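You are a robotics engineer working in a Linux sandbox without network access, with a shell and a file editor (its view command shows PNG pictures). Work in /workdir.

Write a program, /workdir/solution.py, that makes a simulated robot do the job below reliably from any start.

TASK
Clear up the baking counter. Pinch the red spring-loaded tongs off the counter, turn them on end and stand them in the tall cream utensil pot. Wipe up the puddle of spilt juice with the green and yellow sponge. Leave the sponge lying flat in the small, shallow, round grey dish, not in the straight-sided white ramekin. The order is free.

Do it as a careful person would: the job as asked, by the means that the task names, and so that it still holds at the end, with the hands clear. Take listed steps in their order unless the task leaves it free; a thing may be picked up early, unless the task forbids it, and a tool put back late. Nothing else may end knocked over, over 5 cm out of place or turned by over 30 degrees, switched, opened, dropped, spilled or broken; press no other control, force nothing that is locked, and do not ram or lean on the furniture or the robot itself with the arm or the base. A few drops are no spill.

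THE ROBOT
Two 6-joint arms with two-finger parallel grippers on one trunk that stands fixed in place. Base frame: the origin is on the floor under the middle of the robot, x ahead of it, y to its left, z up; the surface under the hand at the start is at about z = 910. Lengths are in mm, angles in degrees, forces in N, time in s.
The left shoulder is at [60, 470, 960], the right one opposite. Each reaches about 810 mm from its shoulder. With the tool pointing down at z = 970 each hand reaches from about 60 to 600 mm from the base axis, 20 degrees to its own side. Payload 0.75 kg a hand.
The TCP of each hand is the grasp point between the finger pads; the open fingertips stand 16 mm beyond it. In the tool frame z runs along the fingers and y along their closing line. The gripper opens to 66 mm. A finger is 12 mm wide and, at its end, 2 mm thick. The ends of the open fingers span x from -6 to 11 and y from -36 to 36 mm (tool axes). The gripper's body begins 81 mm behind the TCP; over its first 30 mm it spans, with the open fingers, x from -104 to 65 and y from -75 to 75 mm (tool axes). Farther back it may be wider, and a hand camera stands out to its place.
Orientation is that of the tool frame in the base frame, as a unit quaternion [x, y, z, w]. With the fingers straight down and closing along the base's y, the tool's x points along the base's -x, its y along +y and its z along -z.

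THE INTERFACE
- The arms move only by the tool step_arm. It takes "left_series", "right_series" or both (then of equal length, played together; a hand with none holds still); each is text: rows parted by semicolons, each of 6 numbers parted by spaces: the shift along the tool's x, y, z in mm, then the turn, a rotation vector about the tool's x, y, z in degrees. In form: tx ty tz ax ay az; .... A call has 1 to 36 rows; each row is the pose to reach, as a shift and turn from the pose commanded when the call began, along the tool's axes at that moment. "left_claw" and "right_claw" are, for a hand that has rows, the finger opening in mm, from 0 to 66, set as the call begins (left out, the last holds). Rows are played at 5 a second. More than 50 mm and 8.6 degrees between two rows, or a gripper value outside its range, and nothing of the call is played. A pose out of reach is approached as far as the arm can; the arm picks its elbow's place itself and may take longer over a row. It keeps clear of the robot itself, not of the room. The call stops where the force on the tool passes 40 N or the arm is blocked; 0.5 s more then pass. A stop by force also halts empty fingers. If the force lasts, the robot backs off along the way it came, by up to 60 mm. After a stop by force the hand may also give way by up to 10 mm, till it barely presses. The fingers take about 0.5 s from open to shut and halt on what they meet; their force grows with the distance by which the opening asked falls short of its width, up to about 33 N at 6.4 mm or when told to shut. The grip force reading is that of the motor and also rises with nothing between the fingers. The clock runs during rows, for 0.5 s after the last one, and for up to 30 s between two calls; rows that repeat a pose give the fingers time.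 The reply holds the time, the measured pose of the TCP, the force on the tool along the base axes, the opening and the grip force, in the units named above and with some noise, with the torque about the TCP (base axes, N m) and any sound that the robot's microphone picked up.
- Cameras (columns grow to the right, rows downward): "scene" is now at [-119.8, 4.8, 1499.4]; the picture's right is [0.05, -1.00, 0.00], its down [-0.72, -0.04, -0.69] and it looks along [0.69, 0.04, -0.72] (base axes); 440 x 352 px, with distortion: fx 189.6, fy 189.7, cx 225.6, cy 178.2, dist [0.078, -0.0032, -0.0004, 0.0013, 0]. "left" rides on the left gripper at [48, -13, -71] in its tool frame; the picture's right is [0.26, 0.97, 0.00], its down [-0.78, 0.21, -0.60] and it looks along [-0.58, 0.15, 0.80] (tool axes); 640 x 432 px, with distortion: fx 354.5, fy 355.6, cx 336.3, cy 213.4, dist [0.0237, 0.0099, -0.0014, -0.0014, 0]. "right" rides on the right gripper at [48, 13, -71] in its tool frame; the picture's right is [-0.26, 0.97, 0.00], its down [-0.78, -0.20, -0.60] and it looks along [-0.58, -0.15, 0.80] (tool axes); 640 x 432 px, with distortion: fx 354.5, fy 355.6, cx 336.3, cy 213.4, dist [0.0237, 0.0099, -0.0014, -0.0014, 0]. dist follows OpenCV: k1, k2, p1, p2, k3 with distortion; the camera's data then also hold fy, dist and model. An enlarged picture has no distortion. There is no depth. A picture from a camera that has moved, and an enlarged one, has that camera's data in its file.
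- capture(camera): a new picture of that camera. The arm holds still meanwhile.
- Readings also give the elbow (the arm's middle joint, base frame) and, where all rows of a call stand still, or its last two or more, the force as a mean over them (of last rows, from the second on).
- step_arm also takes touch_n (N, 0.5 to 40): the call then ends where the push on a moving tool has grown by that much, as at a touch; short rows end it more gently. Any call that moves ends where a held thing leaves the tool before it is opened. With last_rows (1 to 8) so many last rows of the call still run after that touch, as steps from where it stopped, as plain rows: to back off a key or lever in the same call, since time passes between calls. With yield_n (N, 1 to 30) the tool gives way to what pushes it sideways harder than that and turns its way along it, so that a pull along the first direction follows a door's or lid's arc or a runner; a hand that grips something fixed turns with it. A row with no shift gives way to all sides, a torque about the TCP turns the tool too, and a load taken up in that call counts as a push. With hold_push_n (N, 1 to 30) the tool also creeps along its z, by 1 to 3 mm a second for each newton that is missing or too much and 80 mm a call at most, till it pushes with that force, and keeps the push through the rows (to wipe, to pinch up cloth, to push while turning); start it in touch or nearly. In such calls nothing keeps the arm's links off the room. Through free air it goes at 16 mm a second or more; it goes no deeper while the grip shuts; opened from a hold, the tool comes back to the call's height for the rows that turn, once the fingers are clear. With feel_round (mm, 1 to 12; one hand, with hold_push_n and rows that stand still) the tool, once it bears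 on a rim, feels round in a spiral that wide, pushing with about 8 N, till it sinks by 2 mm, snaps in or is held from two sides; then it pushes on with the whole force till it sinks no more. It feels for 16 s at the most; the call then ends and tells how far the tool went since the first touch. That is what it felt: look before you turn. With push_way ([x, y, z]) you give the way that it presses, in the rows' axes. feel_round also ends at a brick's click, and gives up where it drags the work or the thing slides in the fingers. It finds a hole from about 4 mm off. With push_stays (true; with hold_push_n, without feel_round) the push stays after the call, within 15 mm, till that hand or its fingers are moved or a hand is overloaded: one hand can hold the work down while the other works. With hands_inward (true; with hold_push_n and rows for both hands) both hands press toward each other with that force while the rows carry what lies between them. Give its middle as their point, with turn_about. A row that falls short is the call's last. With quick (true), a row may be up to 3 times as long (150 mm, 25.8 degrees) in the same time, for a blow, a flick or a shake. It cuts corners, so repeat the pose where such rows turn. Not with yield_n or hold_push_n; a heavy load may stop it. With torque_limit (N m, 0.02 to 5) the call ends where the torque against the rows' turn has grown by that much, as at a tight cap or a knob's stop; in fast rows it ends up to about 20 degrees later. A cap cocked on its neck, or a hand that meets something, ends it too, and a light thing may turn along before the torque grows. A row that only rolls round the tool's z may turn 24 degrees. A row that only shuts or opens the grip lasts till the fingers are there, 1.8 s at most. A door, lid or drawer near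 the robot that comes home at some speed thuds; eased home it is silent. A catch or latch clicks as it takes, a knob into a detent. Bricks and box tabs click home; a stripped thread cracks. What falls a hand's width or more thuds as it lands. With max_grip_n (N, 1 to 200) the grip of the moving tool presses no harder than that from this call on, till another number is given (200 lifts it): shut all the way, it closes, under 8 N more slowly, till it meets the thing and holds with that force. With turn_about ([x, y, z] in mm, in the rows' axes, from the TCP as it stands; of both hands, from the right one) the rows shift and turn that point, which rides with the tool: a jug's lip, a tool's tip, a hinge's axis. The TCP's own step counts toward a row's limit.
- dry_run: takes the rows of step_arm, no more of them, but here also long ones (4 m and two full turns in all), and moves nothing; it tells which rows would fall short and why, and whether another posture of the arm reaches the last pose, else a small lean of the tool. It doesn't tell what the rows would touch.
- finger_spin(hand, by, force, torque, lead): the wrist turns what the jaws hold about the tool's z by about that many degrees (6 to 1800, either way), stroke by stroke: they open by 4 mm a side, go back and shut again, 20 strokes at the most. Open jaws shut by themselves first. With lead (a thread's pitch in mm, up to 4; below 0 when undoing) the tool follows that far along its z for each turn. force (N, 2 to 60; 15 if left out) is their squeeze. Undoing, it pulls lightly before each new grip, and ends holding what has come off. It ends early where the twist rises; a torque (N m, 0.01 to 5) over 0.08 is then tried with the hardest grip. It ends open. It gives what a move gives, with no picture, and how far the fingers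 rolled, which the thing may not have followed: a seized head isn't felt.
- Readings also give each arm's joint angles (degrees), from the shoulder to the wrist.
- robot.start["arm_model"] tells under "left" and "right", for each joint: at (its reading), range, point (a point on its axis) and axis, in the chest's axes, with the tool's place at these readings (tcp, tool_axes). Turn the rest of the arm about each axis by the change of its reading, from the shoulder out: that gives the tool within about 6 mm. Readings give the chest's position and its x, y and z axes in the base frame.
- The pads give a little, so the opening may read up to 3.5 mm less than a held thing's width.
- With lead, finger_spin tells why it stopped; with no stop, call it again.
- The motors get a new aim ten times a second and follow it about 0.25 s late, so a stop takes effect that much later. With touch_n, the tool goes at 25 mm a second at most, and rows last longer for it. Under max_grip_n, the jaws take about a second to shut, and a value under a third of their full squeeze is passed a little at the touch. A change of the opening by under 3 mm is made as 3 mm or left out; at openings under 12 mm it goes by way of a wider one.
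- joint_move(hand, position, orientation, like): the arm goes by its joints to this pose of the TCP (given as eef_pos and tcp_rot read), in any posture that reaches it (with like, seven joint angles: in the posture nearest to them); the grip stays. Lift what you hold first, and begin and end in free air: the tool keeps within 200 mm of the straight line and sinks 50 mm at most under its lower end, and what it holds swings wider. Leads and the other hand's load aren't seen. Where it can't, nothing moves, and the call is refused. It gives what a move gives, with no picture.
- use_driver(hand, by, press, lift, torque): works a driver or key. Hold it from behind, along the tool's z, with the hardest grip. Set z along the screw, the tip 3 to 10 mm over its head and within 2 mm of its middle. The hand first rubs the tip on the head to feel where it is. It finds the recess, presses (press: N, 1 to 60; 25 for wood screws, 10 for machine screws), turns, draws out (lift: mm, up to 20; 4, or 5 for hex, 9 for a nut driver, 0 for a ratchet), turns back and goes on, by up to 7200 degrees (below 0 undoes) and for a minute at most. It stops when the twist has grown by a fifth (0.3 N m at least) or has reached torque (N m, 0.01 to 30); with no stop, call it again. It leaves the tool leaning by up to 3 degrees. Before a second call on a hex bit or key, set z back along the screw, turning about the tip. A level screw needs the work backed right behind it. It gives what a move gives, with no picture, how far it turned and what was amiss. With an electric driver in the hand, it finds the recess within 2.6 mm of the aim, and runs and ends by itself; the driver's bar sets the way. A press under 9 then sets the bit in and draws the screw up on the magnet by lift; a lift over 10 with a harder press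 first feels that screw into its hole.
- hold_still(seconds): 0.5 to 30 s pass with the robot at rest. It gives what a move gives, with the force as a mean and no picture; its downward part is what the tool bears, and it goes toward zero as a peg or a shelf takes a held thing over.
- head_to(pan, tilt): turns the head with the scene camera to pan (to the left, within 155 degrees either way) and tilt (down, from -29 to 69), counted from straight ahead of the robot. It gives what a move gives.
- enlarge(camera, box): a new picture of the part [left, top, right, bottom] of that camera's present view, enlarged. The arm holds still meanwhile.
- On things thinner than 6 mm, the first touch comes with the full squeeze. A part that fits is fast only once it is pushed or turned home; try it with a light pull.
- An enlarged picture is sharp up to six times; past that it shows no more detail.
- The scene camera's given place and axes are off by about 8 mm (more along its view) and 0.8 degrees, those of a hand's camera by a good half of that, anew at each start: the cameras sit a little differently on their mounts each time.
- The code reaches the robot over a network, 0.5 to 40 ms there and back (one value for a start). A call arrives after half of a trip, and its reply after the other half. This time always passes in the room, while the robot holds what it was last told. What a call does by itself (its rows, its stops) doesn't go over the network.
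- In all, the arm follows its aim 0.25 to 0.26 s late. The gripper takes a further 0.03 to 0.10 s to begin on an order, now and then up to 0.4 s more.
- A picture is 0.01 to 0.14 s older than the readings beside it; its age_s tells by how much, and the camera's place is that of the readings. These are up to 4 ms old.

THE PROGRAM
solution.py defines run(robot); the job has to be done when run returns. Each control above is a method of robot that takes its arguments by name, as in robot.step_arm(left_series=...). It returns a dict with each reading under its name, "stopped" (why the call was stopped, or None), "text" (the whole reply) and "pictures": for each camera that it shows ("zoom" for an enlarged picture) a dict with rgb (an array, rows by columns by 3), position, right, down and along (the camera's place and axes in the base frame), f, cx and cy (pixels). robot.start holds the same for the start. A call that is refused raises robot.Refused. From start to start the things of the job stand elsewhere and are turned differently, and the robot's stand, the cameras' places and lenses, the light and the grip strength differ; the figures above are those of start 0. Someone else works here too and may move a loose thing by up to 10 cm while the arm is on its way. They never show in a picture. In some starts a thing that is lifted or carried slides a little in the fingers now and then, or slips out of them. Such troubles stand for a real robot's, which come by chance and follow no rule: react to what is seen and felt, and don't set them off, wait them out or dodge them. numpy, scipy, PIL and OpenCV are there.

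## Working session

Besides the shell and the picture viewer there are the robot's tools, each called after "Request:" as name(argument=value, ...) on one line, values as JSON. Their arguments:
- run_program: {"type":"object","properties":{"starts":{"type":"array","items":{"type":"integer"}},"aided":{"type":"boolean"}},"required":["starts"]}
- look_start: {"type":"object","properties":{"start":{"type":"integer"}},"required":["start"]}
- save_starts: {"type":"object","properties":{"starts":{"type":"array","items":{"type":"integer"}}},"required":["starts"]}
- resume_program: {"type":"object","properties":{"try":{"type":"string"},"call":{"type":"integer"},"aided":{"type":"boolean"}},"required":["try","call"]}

Start 0 reads:
t: 0.0
left_eef_pos: [300.5, 470.2, 1158.0]
left_tcp_rot: [0.0, 1.0, 0.0, -0.003]
left_wrist_force: [0.6, 0.2, -0.4]
left_moment: [0.03, 0.08, -0.01]
left_width: 66.0
left_grip_force: 0.0
left_joint angles: [-0.1, -19.3, 0.0, 90.8, 0.0, 108.9, -0.1]
left_elbow: [16.9, 469.9, 1263.0]
right_eef_pos: [300.5, -469.9, 1158.4]
right_tcp_rot: [0.001, 1.0, 0.001, -0.003]
right_wrist_force: [0.0, 0.2, -0.4]
right_moment: [-0.01, -0.03, -0.01]
right_width: 66.0
right_grip_force: 0.0
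right_joint angles: [0.0, -19.3, 0.0, 90.7, 0.1, 108.9, 0.0]
right_elbow: [17.0, -469.9, 1262.8]
chest position: [-0.0, -0.1, 960.1]
chest axes: [[1.0, 0.0, 0.0], [0.0, 1.0, 0.0], [0.0, 0.0, 1.0]]
head pan, tilt: [3.1, 46.4]
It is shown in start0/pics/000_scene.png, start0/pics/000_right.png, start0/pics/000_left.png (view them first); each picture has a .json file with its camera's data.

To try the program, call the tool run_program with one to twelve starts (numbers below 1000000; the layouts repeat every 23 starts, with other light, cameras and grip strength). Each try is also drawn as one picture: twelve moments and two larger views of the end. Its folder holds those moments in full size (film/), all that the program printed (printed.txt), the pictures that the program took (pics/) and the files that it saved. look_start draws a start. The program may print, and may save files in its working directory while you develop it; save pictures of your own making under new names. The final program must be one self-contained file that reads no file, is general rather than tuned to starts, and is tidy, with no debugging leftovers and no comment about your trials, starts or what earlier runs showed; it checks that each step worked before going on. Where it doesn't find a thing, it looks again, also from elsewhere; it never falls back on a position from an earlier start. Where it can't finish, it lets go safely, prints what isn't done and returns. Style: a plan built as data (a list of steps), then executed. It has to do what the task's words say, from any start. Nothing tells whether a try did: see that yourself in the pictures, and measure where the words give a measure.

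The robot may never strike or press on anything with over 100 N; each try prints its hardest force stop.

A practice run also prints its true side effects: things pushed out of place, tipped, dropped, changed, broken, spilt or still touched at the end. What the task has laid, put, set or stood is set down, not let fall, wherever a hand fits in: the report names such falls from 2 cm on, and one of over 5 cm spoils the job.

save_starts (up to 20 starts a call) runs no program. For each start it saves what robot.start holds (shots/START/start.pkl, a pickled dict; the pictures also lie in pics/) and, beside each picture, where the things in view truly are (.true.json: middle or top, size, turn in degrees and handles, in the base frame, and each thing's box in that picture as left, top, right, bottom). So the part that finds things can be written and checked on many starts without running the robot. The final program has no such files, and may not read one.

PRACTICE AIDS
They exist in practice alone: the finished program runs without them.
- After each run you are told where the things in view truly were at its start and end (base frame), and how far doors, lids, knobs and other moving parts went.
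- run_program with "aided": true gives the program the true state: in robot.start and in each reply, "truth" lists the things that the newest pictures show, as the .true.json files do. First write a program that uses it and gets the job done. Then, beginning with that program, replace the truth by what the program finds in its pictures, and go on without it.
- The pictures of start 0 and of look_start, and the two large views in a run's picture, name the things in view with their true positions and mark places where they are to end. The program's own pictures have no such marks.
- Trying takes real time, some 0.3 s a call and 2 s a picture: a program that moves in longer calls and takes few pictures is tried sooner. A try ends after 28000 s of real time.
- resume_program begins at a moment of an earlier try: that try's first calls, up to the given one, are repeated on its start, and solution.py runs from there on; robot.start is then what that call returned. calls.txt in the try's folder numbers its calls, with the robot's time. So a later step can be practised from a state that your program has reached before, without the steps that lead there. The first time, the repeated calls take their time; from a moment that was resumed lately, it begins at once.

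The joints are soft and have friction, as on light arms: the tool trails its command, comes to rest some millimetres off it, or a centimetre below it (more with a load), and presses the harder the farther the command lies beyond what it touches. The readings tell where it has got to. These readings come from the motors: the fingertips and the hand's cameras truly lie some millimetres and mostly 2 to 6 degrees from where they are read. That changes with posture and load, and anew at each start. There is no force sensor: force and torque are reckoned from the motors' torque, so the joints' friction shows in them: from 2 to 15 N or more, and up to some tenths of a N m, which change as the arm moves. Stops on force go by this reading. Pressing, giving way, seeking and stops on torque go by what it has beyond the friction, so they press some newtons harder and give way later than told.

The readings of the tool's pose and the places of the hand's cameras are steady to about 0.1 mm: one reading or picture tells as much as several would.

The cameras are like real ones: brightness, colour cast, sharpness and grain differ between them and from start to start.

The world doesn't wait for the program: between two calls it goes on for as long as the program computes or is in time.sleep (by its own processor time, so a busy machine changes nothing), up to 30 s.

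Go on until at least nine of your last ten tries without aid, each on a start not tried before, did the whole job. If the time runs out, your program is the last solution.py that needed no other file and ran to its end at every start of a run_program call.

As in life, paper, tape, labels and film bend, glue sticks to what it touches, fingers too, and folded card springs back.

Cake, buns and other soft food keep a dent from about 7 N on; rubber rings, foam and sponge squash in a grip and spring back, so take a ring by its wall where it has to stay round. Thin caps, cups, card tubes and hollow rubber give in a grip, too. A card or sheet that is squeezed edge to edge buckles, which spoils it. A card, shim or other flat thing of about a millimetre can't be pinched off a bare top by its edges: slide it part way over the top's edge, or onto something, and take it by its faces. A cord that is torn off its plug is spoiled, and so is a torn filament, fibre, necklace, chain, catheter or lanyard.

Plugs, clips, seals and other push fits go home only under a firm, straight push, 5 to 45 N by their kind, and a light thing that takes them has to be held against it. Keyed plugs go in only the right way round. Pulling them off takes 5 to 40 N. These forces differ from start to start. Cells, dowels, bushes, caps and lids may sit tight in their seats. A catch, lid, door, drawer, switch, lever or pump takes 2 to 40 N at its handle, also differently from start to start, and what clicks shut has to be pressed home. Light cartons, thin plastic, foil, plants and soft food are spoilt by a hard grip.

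```bash
cd /workdir; ls -laR . | head -50; cat start0/pics/*.json; nproc; python3 -c "import cv2,scipy,numpy;print(cv2.__version__,scipy.__version__,numpy.__version__)"; pip list 2>/dev/null
```

```text
.:
total 16
drwxr-xr-x  4 agent agent 4096 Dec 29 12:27 .
drwxr-xr-x 22 root  root  4096 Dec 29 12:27 ..
drwxr-xr-x  2 agent agent 4096 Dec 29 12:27 pics
drwxr-xr-x  3 agent agent 4096 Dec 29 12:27 start0

./pics:
total 8
drwxr-xr-x 2 agent agent 4096 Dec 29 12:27 .
drwxr-xr-x 4 agent agent 4096 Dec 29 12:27 ..

./start0:
total 12
drwxr-xr-x 3 agent agent 4096 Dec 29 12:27 .
drwxr-xr-x 4 agent agent 4096 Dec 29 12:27 ..
drwxr-xr-x 2 agent agent 4096 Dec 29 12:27 pics

./start0/pics:
total 916
drwxr-xr-x 2 agent agent   4096 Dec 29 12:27 .
drwxr-xr-x 3 agent agent   4096 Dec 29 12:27 ..
-rw-r--r-- 1 agent agent    273 Jan  1  1970 000_left.json
-rw-r--r-- 1 agent agent 363686 Jan  1  1970 000_left.png
-rw-r--r-- 1 agent agent    278 Jan  1  1970 000_right.json
-rw-r--r-- 1 agent agent 312028 Jan  1  1970 000_right.png
-rw-r--r-- 1 agent agent    273 Jan  1  1970 000_scene.json
-rw-r--r-- 1 agent agent 234935 Jan  1  1970 000_scene.png
{"position": [253.7, 457.6, 1228.3], "right": [-0.2563, 0.9666, 0.0013], "down": [0.7793, 0.2059, 0.592], "along": [0.5719, 0.1528, -0.806], "f": 354.5, "cx": 336.3, "cy": 213.4, "fy": 355.6, "dist": [0.0237, 0.0099, -0.0014, -0.0014, 0], "model": "radial", "age_s": 0.022}{"position": [252.4, -457.1, 1229.3], "right": [0.2562, 0.9666, -0.0004], "down": [0.7786, -0.2061, 0.5928], "along": [0.5729, -0.1522, -0.8054], "f": 354.5, "cx": 336.3, "cy": 213.4, "fy": 355.6, "dist": [0.0237, 0.0099, -0.0014, -0.0014, 0], "model": "radial", "age_s": 0.038}{"position": [-119.8, 4.8, 1499.4], "right": [0.0544, -0.9985, 0.0], "down": [-0.7235, -0.0394, -0.6892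], "along": [0.6882, 0.0375, -0.7245], "f": 189.6, "cx": 225.6, "cy": 178.2, "fy": 189.7, "dist": [0.078, -0.0032, -0.0004, 0.0013, 0], "model": "radial", "age_s": 0.024}2
4.12.0 1.16.1 2.3.5
```

View /workdir/start0/pics/000_scene.png

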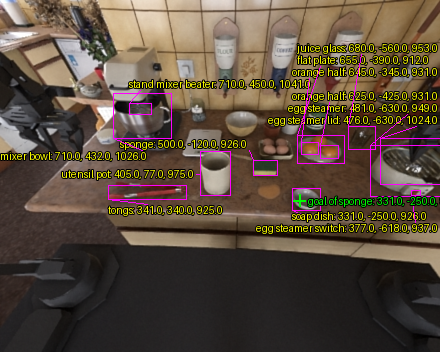

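View /workdir/start0/pics/000_right.png

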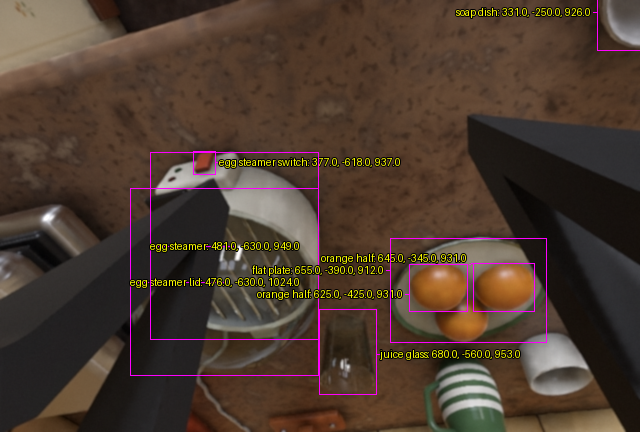

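View /workdir/start0/pics/000_left.png

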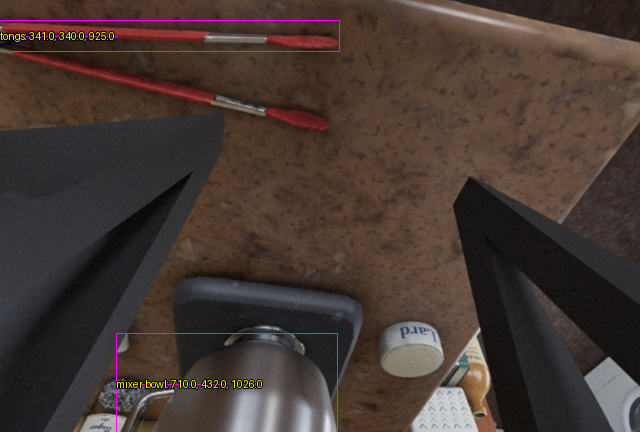

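Request:
save_starts(starts=[0,1,2,3,4,5,6,7,8,9,10,11,12,13,14,15,16,17,18,19])

```text
shots/0: start.pkl, pics/000_scene.true.json, pics/000_right.true.json, pics/000_left.true.json
shots/1: start.pkl, pics/000_scene.true.json, pics/000_right.true.json, pics/000_left.true.json
shots/2: start.pkl, pics/000_scene.true.json, pics/000_right.true.json, pics/000_left.true.json
shots/3: start.pkl, pics/000_scene.true.json, pics/000_right.true.json, pics/000_left.true.json
shots/4: start.pkl, pics/000_scene.true.json, pics/000_right.true.json, pics/000_left.true.json
shots/5: start.pkl, pics/000_scene.true.json, pics/000_right.true.json, pics/000_left.true.json
shots/6: start.pkl, pics/000_scene.true.json, pics/000_right.true.json, pics/000_left.true.json
shots/7: start.pkl, pics/000_scene.true.json, pics/000_right.true.json, pics/000_left.true.json
shots/8: start.pkl, pics/000_scene.true.json, pics/000_right.true.json, pics/000_left.true.json
shots/9: start.pkl, pics/000_scene.true.json, pics/000_right.true.json, pics/000_left.true.json
shots/10: start.pkl, pics/000_scene.true.json, pics/000_right.true.json, pics/000_left.true.json
shots/11: start.pkl, pics/000_scene.true.json, pics/000_right.true.json, pics/000_left.true.json
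shots/12: start.pkl, pics/000_scene.true.json, pics/000_right.true.json, pics/000_left.true.json
shots/13: start.pkl, pics/000_scene.true.json, pics/000_right.true.json, pics/000_left.true.json
shots/14: start.pkl, pics/000_scene.true.json, pics/000_right.true.json, pics/000_left.true.json
shots/15: start.pkl, pics/000_scene.true.json, pics/000_right.true.json, pics/000_left.true.json
shots/16: start.pkl, pics/000_scene.true.json, pics/000_right.true.json, pics/000_left.true.json
shots/17: start.pkl, pics/000_scene.true.json, pics/000_right.true.json, pics/000_left.true.json
shots/18: start.pkl, pics/000_scene.true.json, pics/000_right.true.json, pics/000_left.true.json
shots/19: start.pkl, pics/000_scene.true.json, pics/000_right.true.json, pics/000_left.true.json
```

Request:
look_start(start=1)

```text
t: 0.0
left_eef_pos: [300.4, 469.9, 1157.6]
left_tcp_rot: [-0.001, 1.0, 0.001, -0.004]
left_wrist_force: [0.4, 0.0, 0.5]
left_moment: [-0.01, -0.01, -0.02]
left_width: 65.9
left_grip_force: 0.0
left_joint angles: [0.1, -19.2, 0.0, 90.9, -0.1, 108.9, 0.1]
left_elbow: [17.9, 470.0, 1263.0]
right_eef_pos: [300.2, -470.7, 1158.2]
right_tcp_rot: [-0.001, 1.0, -0.001, -0.004]
right_wrist_force: [1.0, -0.4, 0.1]
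right_moment: [-0.03, -0.05, 0.03]
right_width: 65.9
right_grip_force: 0.1
right_joint angles: [-0.1, -19.2, 0.0, 90.7, -0.1, 109.0, -0.2]
right_elbow: [18.1, -470.1, 1263.0]
chest position: [0.0, -0.0, 960.0]
chest axes: [[1.0, 0.0, 0.0], [0.0, 1.0, 0.0], [0.0, 0.0, 1.0]]
head pan, tilt: [11.4, 55.3]
pictures: runs/002_start1/pics/000_scene.png, runs/002_start1/pics/000_right.png, runs/002_start1/pics/000_left.png
```

Request:
save_starts(starts=[20,21,22,23,24,25,26,27,28,29,30,31,32,33,34,35,36,37,38,39])

```text
shots/20: start.pkl, pics/000_scene.true.json, pics/000_right.true.json, pics/000_left.true.json
shots/21: start.pkl, pics/000_scene.true.json, pics/000_right.true.json, pics/000_left.true.json
shots/22: start.pkl, pics/000_scene.true.json, pics/000_right.true.json, pics/000_left.true.json
shots/23: start.pkl, pics/000_scene.true.json, pics/000_right.true.json, pics/000_left.true.json
shots/24: start.pkl, pics/000_scene.true.json, pics/000_right.true.json, pics/000_left.true.json
shots/25: start.pkl, pics/000_scene.true.json, pics/000_right.true.json, pics/000_left.true.json
shots/26: start.pkl, pics/000_scene.true.json, pics/000_right.true.json, pics/000_left.true.json
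shots/27: start.pkl, pics/000_scene.true.json, pics/000_right.true.json, pics/000_left.true.json
shots/28: start.pkl, pics/000_scene.true.json, pics/000_right.true.json, pics/000_left.true.json
shots/29: start.pkl, pics/000_scene.true.json, pics/000_right.true.json, pics/000_left.true.json
shots/30: start.pkl, pics/000_scene.true.json, pics/000_right.true.json, pics/000_left.true.json
shots/31: start.pkl, pics/000_scene.true.json, pics/000_right.true.json, pics/000_left.true.json
shots/32: start.pkl, pics/000_scene.true.json, pics/000_right.true.json, pics/000_left.true.json
shots/33: start.pkl, pics/000_scene.true.json, pics/000_right.true.json, pics/000_left.true.json
shots/34: start.pkl, pics/000_scene.true.json, pics/000_right.true.json, pics/000_left.true.json
shots/35: start.pkl, pics/000_scene.true.json, pics/000_right.true.json, pics/000_left.true.json
shots/36: start.pkl, pics/000_scene.true.json, pics/000_right.true.json, pics/000_left.true.json
shots/37: start.pkl, pics/000_scene.true.json, pics/000_right.true.json, pics/000_left.true.json
shots/38: start.pkl, pics/000_scene.true.json, pics/000_right.true.json, pics/000_left.true.json
shots/39: start.pkl, pics/000_scene.true.json, pics/000_right.true.json, pics/000_left.true.json
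```

```bash
cd /workdir; ls shots/0 shots/0/pics; cat shots/0/pics/000_scene.true.json; python3 -c "
import pickle
d=pickle.load(open('shots/0/start.pkl','rb'))
for k,v in d.items():
    if k=='pictures':
        for c,p in v.items(): print(c,{a:(b if a!='rgb' else b.shape) for a,b in p.items()})
    else: print(k,':',v)
"
```

```text
shots/0:
pics
start.pkl

shots/0/pics:
000_left.json
000_left.png
000_left.true.json
000_right.json
000_right.png
000_right.true.json
000_scene.json
000_scene.png
000_scene.true.json
{"time_s": 0.0, "things": [{"name": "tongs", "centre": [341.0, 340.0, 925.0], "size": [269.0, 45.0, 30.0], "yaw": 94.0, "tilt": 0, "foot_top_z": [910.0, 940.0], "handles": [[357.0, 309.0, 925.0]], "box": [108, 185, 186, 199]}, {"name": "utensil pot", "centre": [405.0, 77.0, 975.0], "size": [110.0, 105.0, 130.0], "yaw": 98.0, "tilt": 0, "foot_top_z": [910.0, 1040.0], "box": [200, 151, 230, 195]}, {"name": "sponge", "centre": [500.0, -120.0, 926.0], "corners": [[530.0, -165.0, 913.0], [530.0, -75.0, 913.0], [470.0, -75.0, 913.0], [470.0, -165.0, 939.0]], "top_z": 942.0, "box": [253, 160, 277, 175]}, {"name": "soap dish", "centre": [331.0, -250.0, 926.0], "size": [90.0, 86.0, 32.0], "yaw": -28.0, "tilt": 0, "foot_top_z": [910.0, 941.0], "box": [292, 188, 320, 210]}, {"name": "egg steamer lid", "centre": [476.0, -630.0, 1024.0], "handles": [[380.0, -630.0, 993.0]], "moves": "turns", "axis": [0.0, 1.0, 0.0], "pivot": [574.0, -630.0, 992.0], "now": -0.0, "shut_open": [0.0, 95.0], "box": [380, 138, 452, 184]}, {"name": "egg steamer switch", "centre": [377.0, -618.0, 937.0], "handles": [[373.0, -618.0, 930.0]], "moves": "turns", "axis": [0.0, -1.0, 0.0], "pivot": [378.0, -618.0, 937.0], "now": 0.0, "shut_open": [0.0, 16.0], "box": [411, 190, 420, 195]}, {"name": "egg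 steamer", "centre": [481.0, -630.0, 949.0], "size": [176.0, 198.0, 78.0], "yaw": -90.0, "tilt": 0, "foot_top_z": [910.0, 988.0], "box": [370, 145, 445, 196]}, {"name": "orange half", "centre": [625.0, -425.0, 931.0], "size": [72.0, 72.0, 33.0], "yaw": -90.0, "tilt": 0, "foot_top_z": [915.0, 948.0], "box": [320, 145, 338, 158]}, {"name": "stand mixer beater", "centre": [710.0, 450.0, 1041.0], "moves": "turns", "axis": [0.0, 0.0, 1.0], "pivot": [710.0, 450.0, 1098.0], "now": 0.0, "shut_open": [0.0, 180.0], "box": [129, 103, 151, 114]}, {"name": "mixer bowl", "centre": [710.0, 432.0, 1026.0], "size": [237.0, 200.0, 150.0], "yaw": -90.0, "tilt": 0, "foot_top_z": [950.0, 1101.0], "handles": [[710.0, 320.0, 1050.0]], "box": [113, 93, 171, 138]}, {"name": "orange half", "centre": [645.0, -345.0, 931.0], "size": [72.0, 72.0, 33.0], "yaw": -90.0, "tilt": 0, "foot_top_z": [915.0, 948.0], "box": [301, 142, 318, 154]}, {"name": "flat plate", "centre": [655.0, -390.0, 912.0], "size": [190.0, 190.0, 5.0], "yaw": -90.0, "tilt": 0, "foot_top_z": [910.0, 915.0], "box": [297, 135, 344, 163]}, {"name": "juice glass", "centre": [680.0, -560.0, 953.0], "size": [72.0, 72.0, 85.0], "yaw": -90.0, "tilt": 0, "foot_top_z": [910.0, 995.0], "box": [348, 126, 375, 149]}]}stopped : None
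text : t: 0.0
left_eef_pos: [300.5, 470.2, 1158.0]
left_tcp_rot: [0.0, 1.0, 0.0, -0.003]
left_wrist_force: [0.6, 0.2, -0.4]
left_moment: [0.03, 0.08, -0.01]
left_width: 66.0
left_grip_force: 0.0
left_joint angles: [-0.1, -19.3, 0.0, 90.8, 0.0, 108.9, -0.1]
left_elbow: [16.9, 469.9, 1263.0]
right_eef_pos: [300.5, -469.9, 1158.4]
right_tcp_rot: [0.001, 1.0, 0.001, -0.003]
right_wrist_force: [0.0, 0.2, -0.4]
right_moment: [-0.01, -0.03, -0.01]
right_width: 66.0
right_grip_force: 0.0
right_joint angles: [0.0, -19.3, 0.0, 90.7, 0.1, 108.9, 0.0]
right_elbow: [17.0, -469.9, 1262.8]
chest position: [-0.0, -0.1, 960.1]
chest axes: [[1.0, 0.0, 0.0], [0.0, 1.0, 0.0], [0.0, 0.0, 1.0]]
head pan, tilt: [3.1, 46.4]
t : 0.0
left_eef_pos : [300.5, 470.2, 1158.0]
left_tcp_rot : [0.0, 1.0, 0.0, -0.003]
left_wrist_force : [0.6, 0.2, -0.4]
left_moment : [0.03, 0.08, -0.01]
left_width : 66.0
left_grip_force : 0.0
left_joint angles : [-0.1, -19.3, 0.0, 90.8, 0.0, 108.9, -0.1]
left_elbow : [16.9, 469.9, 1263.0]
right_eef_pos : [300.5, -469.9, 1158.4]
right_tcp_rot : [0.001, 1.0, 0.001, -0.003]
right_wrist_force : [0.0, 0.2, -0.4]
right_moment : [-0.01, -0.03, -0.01]
right_width : 66.0
right_grip_force : 0.0
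right_joint angles : [0.0, -19.3, 0.0, 90.7, 0.1, 108.9, 0.0]
right_elbow : [17.0, -469.9, 1262.8]
chest position : [-0.0, -0.1, 960.1]
chest axes : [[1.0, 0.0, 0.0], [0.0, 1.0, 0.0], [0.0, 0.0, 1.0]]
head pan, tilt : [3.1, 46.4]
scene {'position': array([-119.8,    4.8, 1499.4]), 'right': array([ 0.0544, -0.9985,  0.    ]), 'down': array([-0.7235, -0.0394, -0.6892]), 'along': array([ 0.6882,  0.0375, -0.7245]), 'f': 189.6, 'cx': 225.6, 'cy': 178.2, 'fy': 189.7, 'dist': array([ 0.078 , -0.0032, -0.0004,  0.0013,  0.    ]), 'model': 'radial', 'age_s': 0.024, 'rgb': (352, 440, 3)}
right {'position': array([ 252.4, -457.1, 1229.3]), 'right': array([ 2.562e-01,  9.666e-01, -4.000e-04]), 'down': array([ 0.7786, -0.2061,  0.5928]), 'along': array([ 0.5729, -0.1522, -0.8054]), 'f': 354.5, 'cx': 336.3, 'cy': 213.4, 'fy': 355.6, 'dist': array([ 0.0237,  0.0099, -0.0014, -0.0014,  0.    ]), 'model': 'radial', 'age_s': 0.038, 'rgb': (432, 640, 3)}
left {'position': array([ 253.7,  457.6, 1228.3]), 'right': array([-0.2563,  0.9666,  0.0013]), 'down': array([0.7793, 0.2059, 0.592 ]), 'along': array([ 0.5719,  0.1528, -0.806 ]), 'f': 354.5, 'cx': 336.3, 'cy': 213.4, 'fy': 355.6, 'dist': array([ 0.0237,  0.0099, -0.0014, -0.0014,  0.    ]), 'model': 'radial', 'age_s': 0.022, 'rgb': (432, 640, 3)}
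arm_model : {'left': {'at': [-0.09, -19.25, 0.0, 90.8, 0.01, 108.89, -0.14], 'range': [[-175.0, 175.0], [-104.0, 70.0], [0.0, 0.0], [2.0, 178.0], [-175.0, 175.0], [-105.0, 126.0], [-175.0, 175.0]], 'point': [[60.0, 470.0, -48.0], [60.0, 470.0, 0.0], [60.0, 470.0, 0.0], [17.3, 469.9, 302.9], [207.0, 470.2, 366.2], [301.9, 470.4, 397.8], [301.1, 470.4, 293.1]], 'axis': [[0.0, 0.0, -1.0], [-0.0016, 1.0, 0.0], [0.0, 0.0, 0.0], [-0.0016, 1.0, 0.0], [-0.9486, -0.0016, -0.3165], [-0.0016, 1.0, -0.0002], [0.0076, 0.0003, 1.0]], 'slides': [False, False, False, False, False, False, False], 'tcp': [300.4, 470.3, 198.1], 'tool_axes': [[-1.0, 0.0001, 0.0068], [0.0001, 1.0, -0.0003], [-0.0068, -0.0003, -1.0]]}, 'right': {'at': [0.0, -19.28, 0.0, 90.75, 0.06, 108.91, 0.03], 'range': [[-175.0, 175.0], [-104.0, 70.0], [0.0, 0.0], [2.0, 178.0], [-175.0, 175.0], [-105.0, 126.0], [-175.0, 175.0]], 'point': [[60.0, -470.0, -48.1], [60.0, -470.0, 0.0], [60.0, -470.0, 0.0], [17.2, -470.0, 302.8], [206.8, -470.0, 366.4], [301.6, -470.0, 398.2], [300.9, -469.9, 293.4]], 'axis': [[0.0, 0.0, 1.0], [0.0, 1.0, 0.0], [0.0, 0.0, 0.0], [0.0, 1.0, 0.0], [0.9482, 0.0, 0.3178], [-0.0004, 1.0, 0.001], [-0.0066, 0.001, -1.0]], 'slides': [False, False, False, False, False, False, False], 'tcp': [300.4, -469.8, 198.4], 'tool_axes': [[-1.0, 0.001, 0.0058], [0.001, 1.0, 0.001], [-0.0058, 0.001, -1.0]]}}
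```

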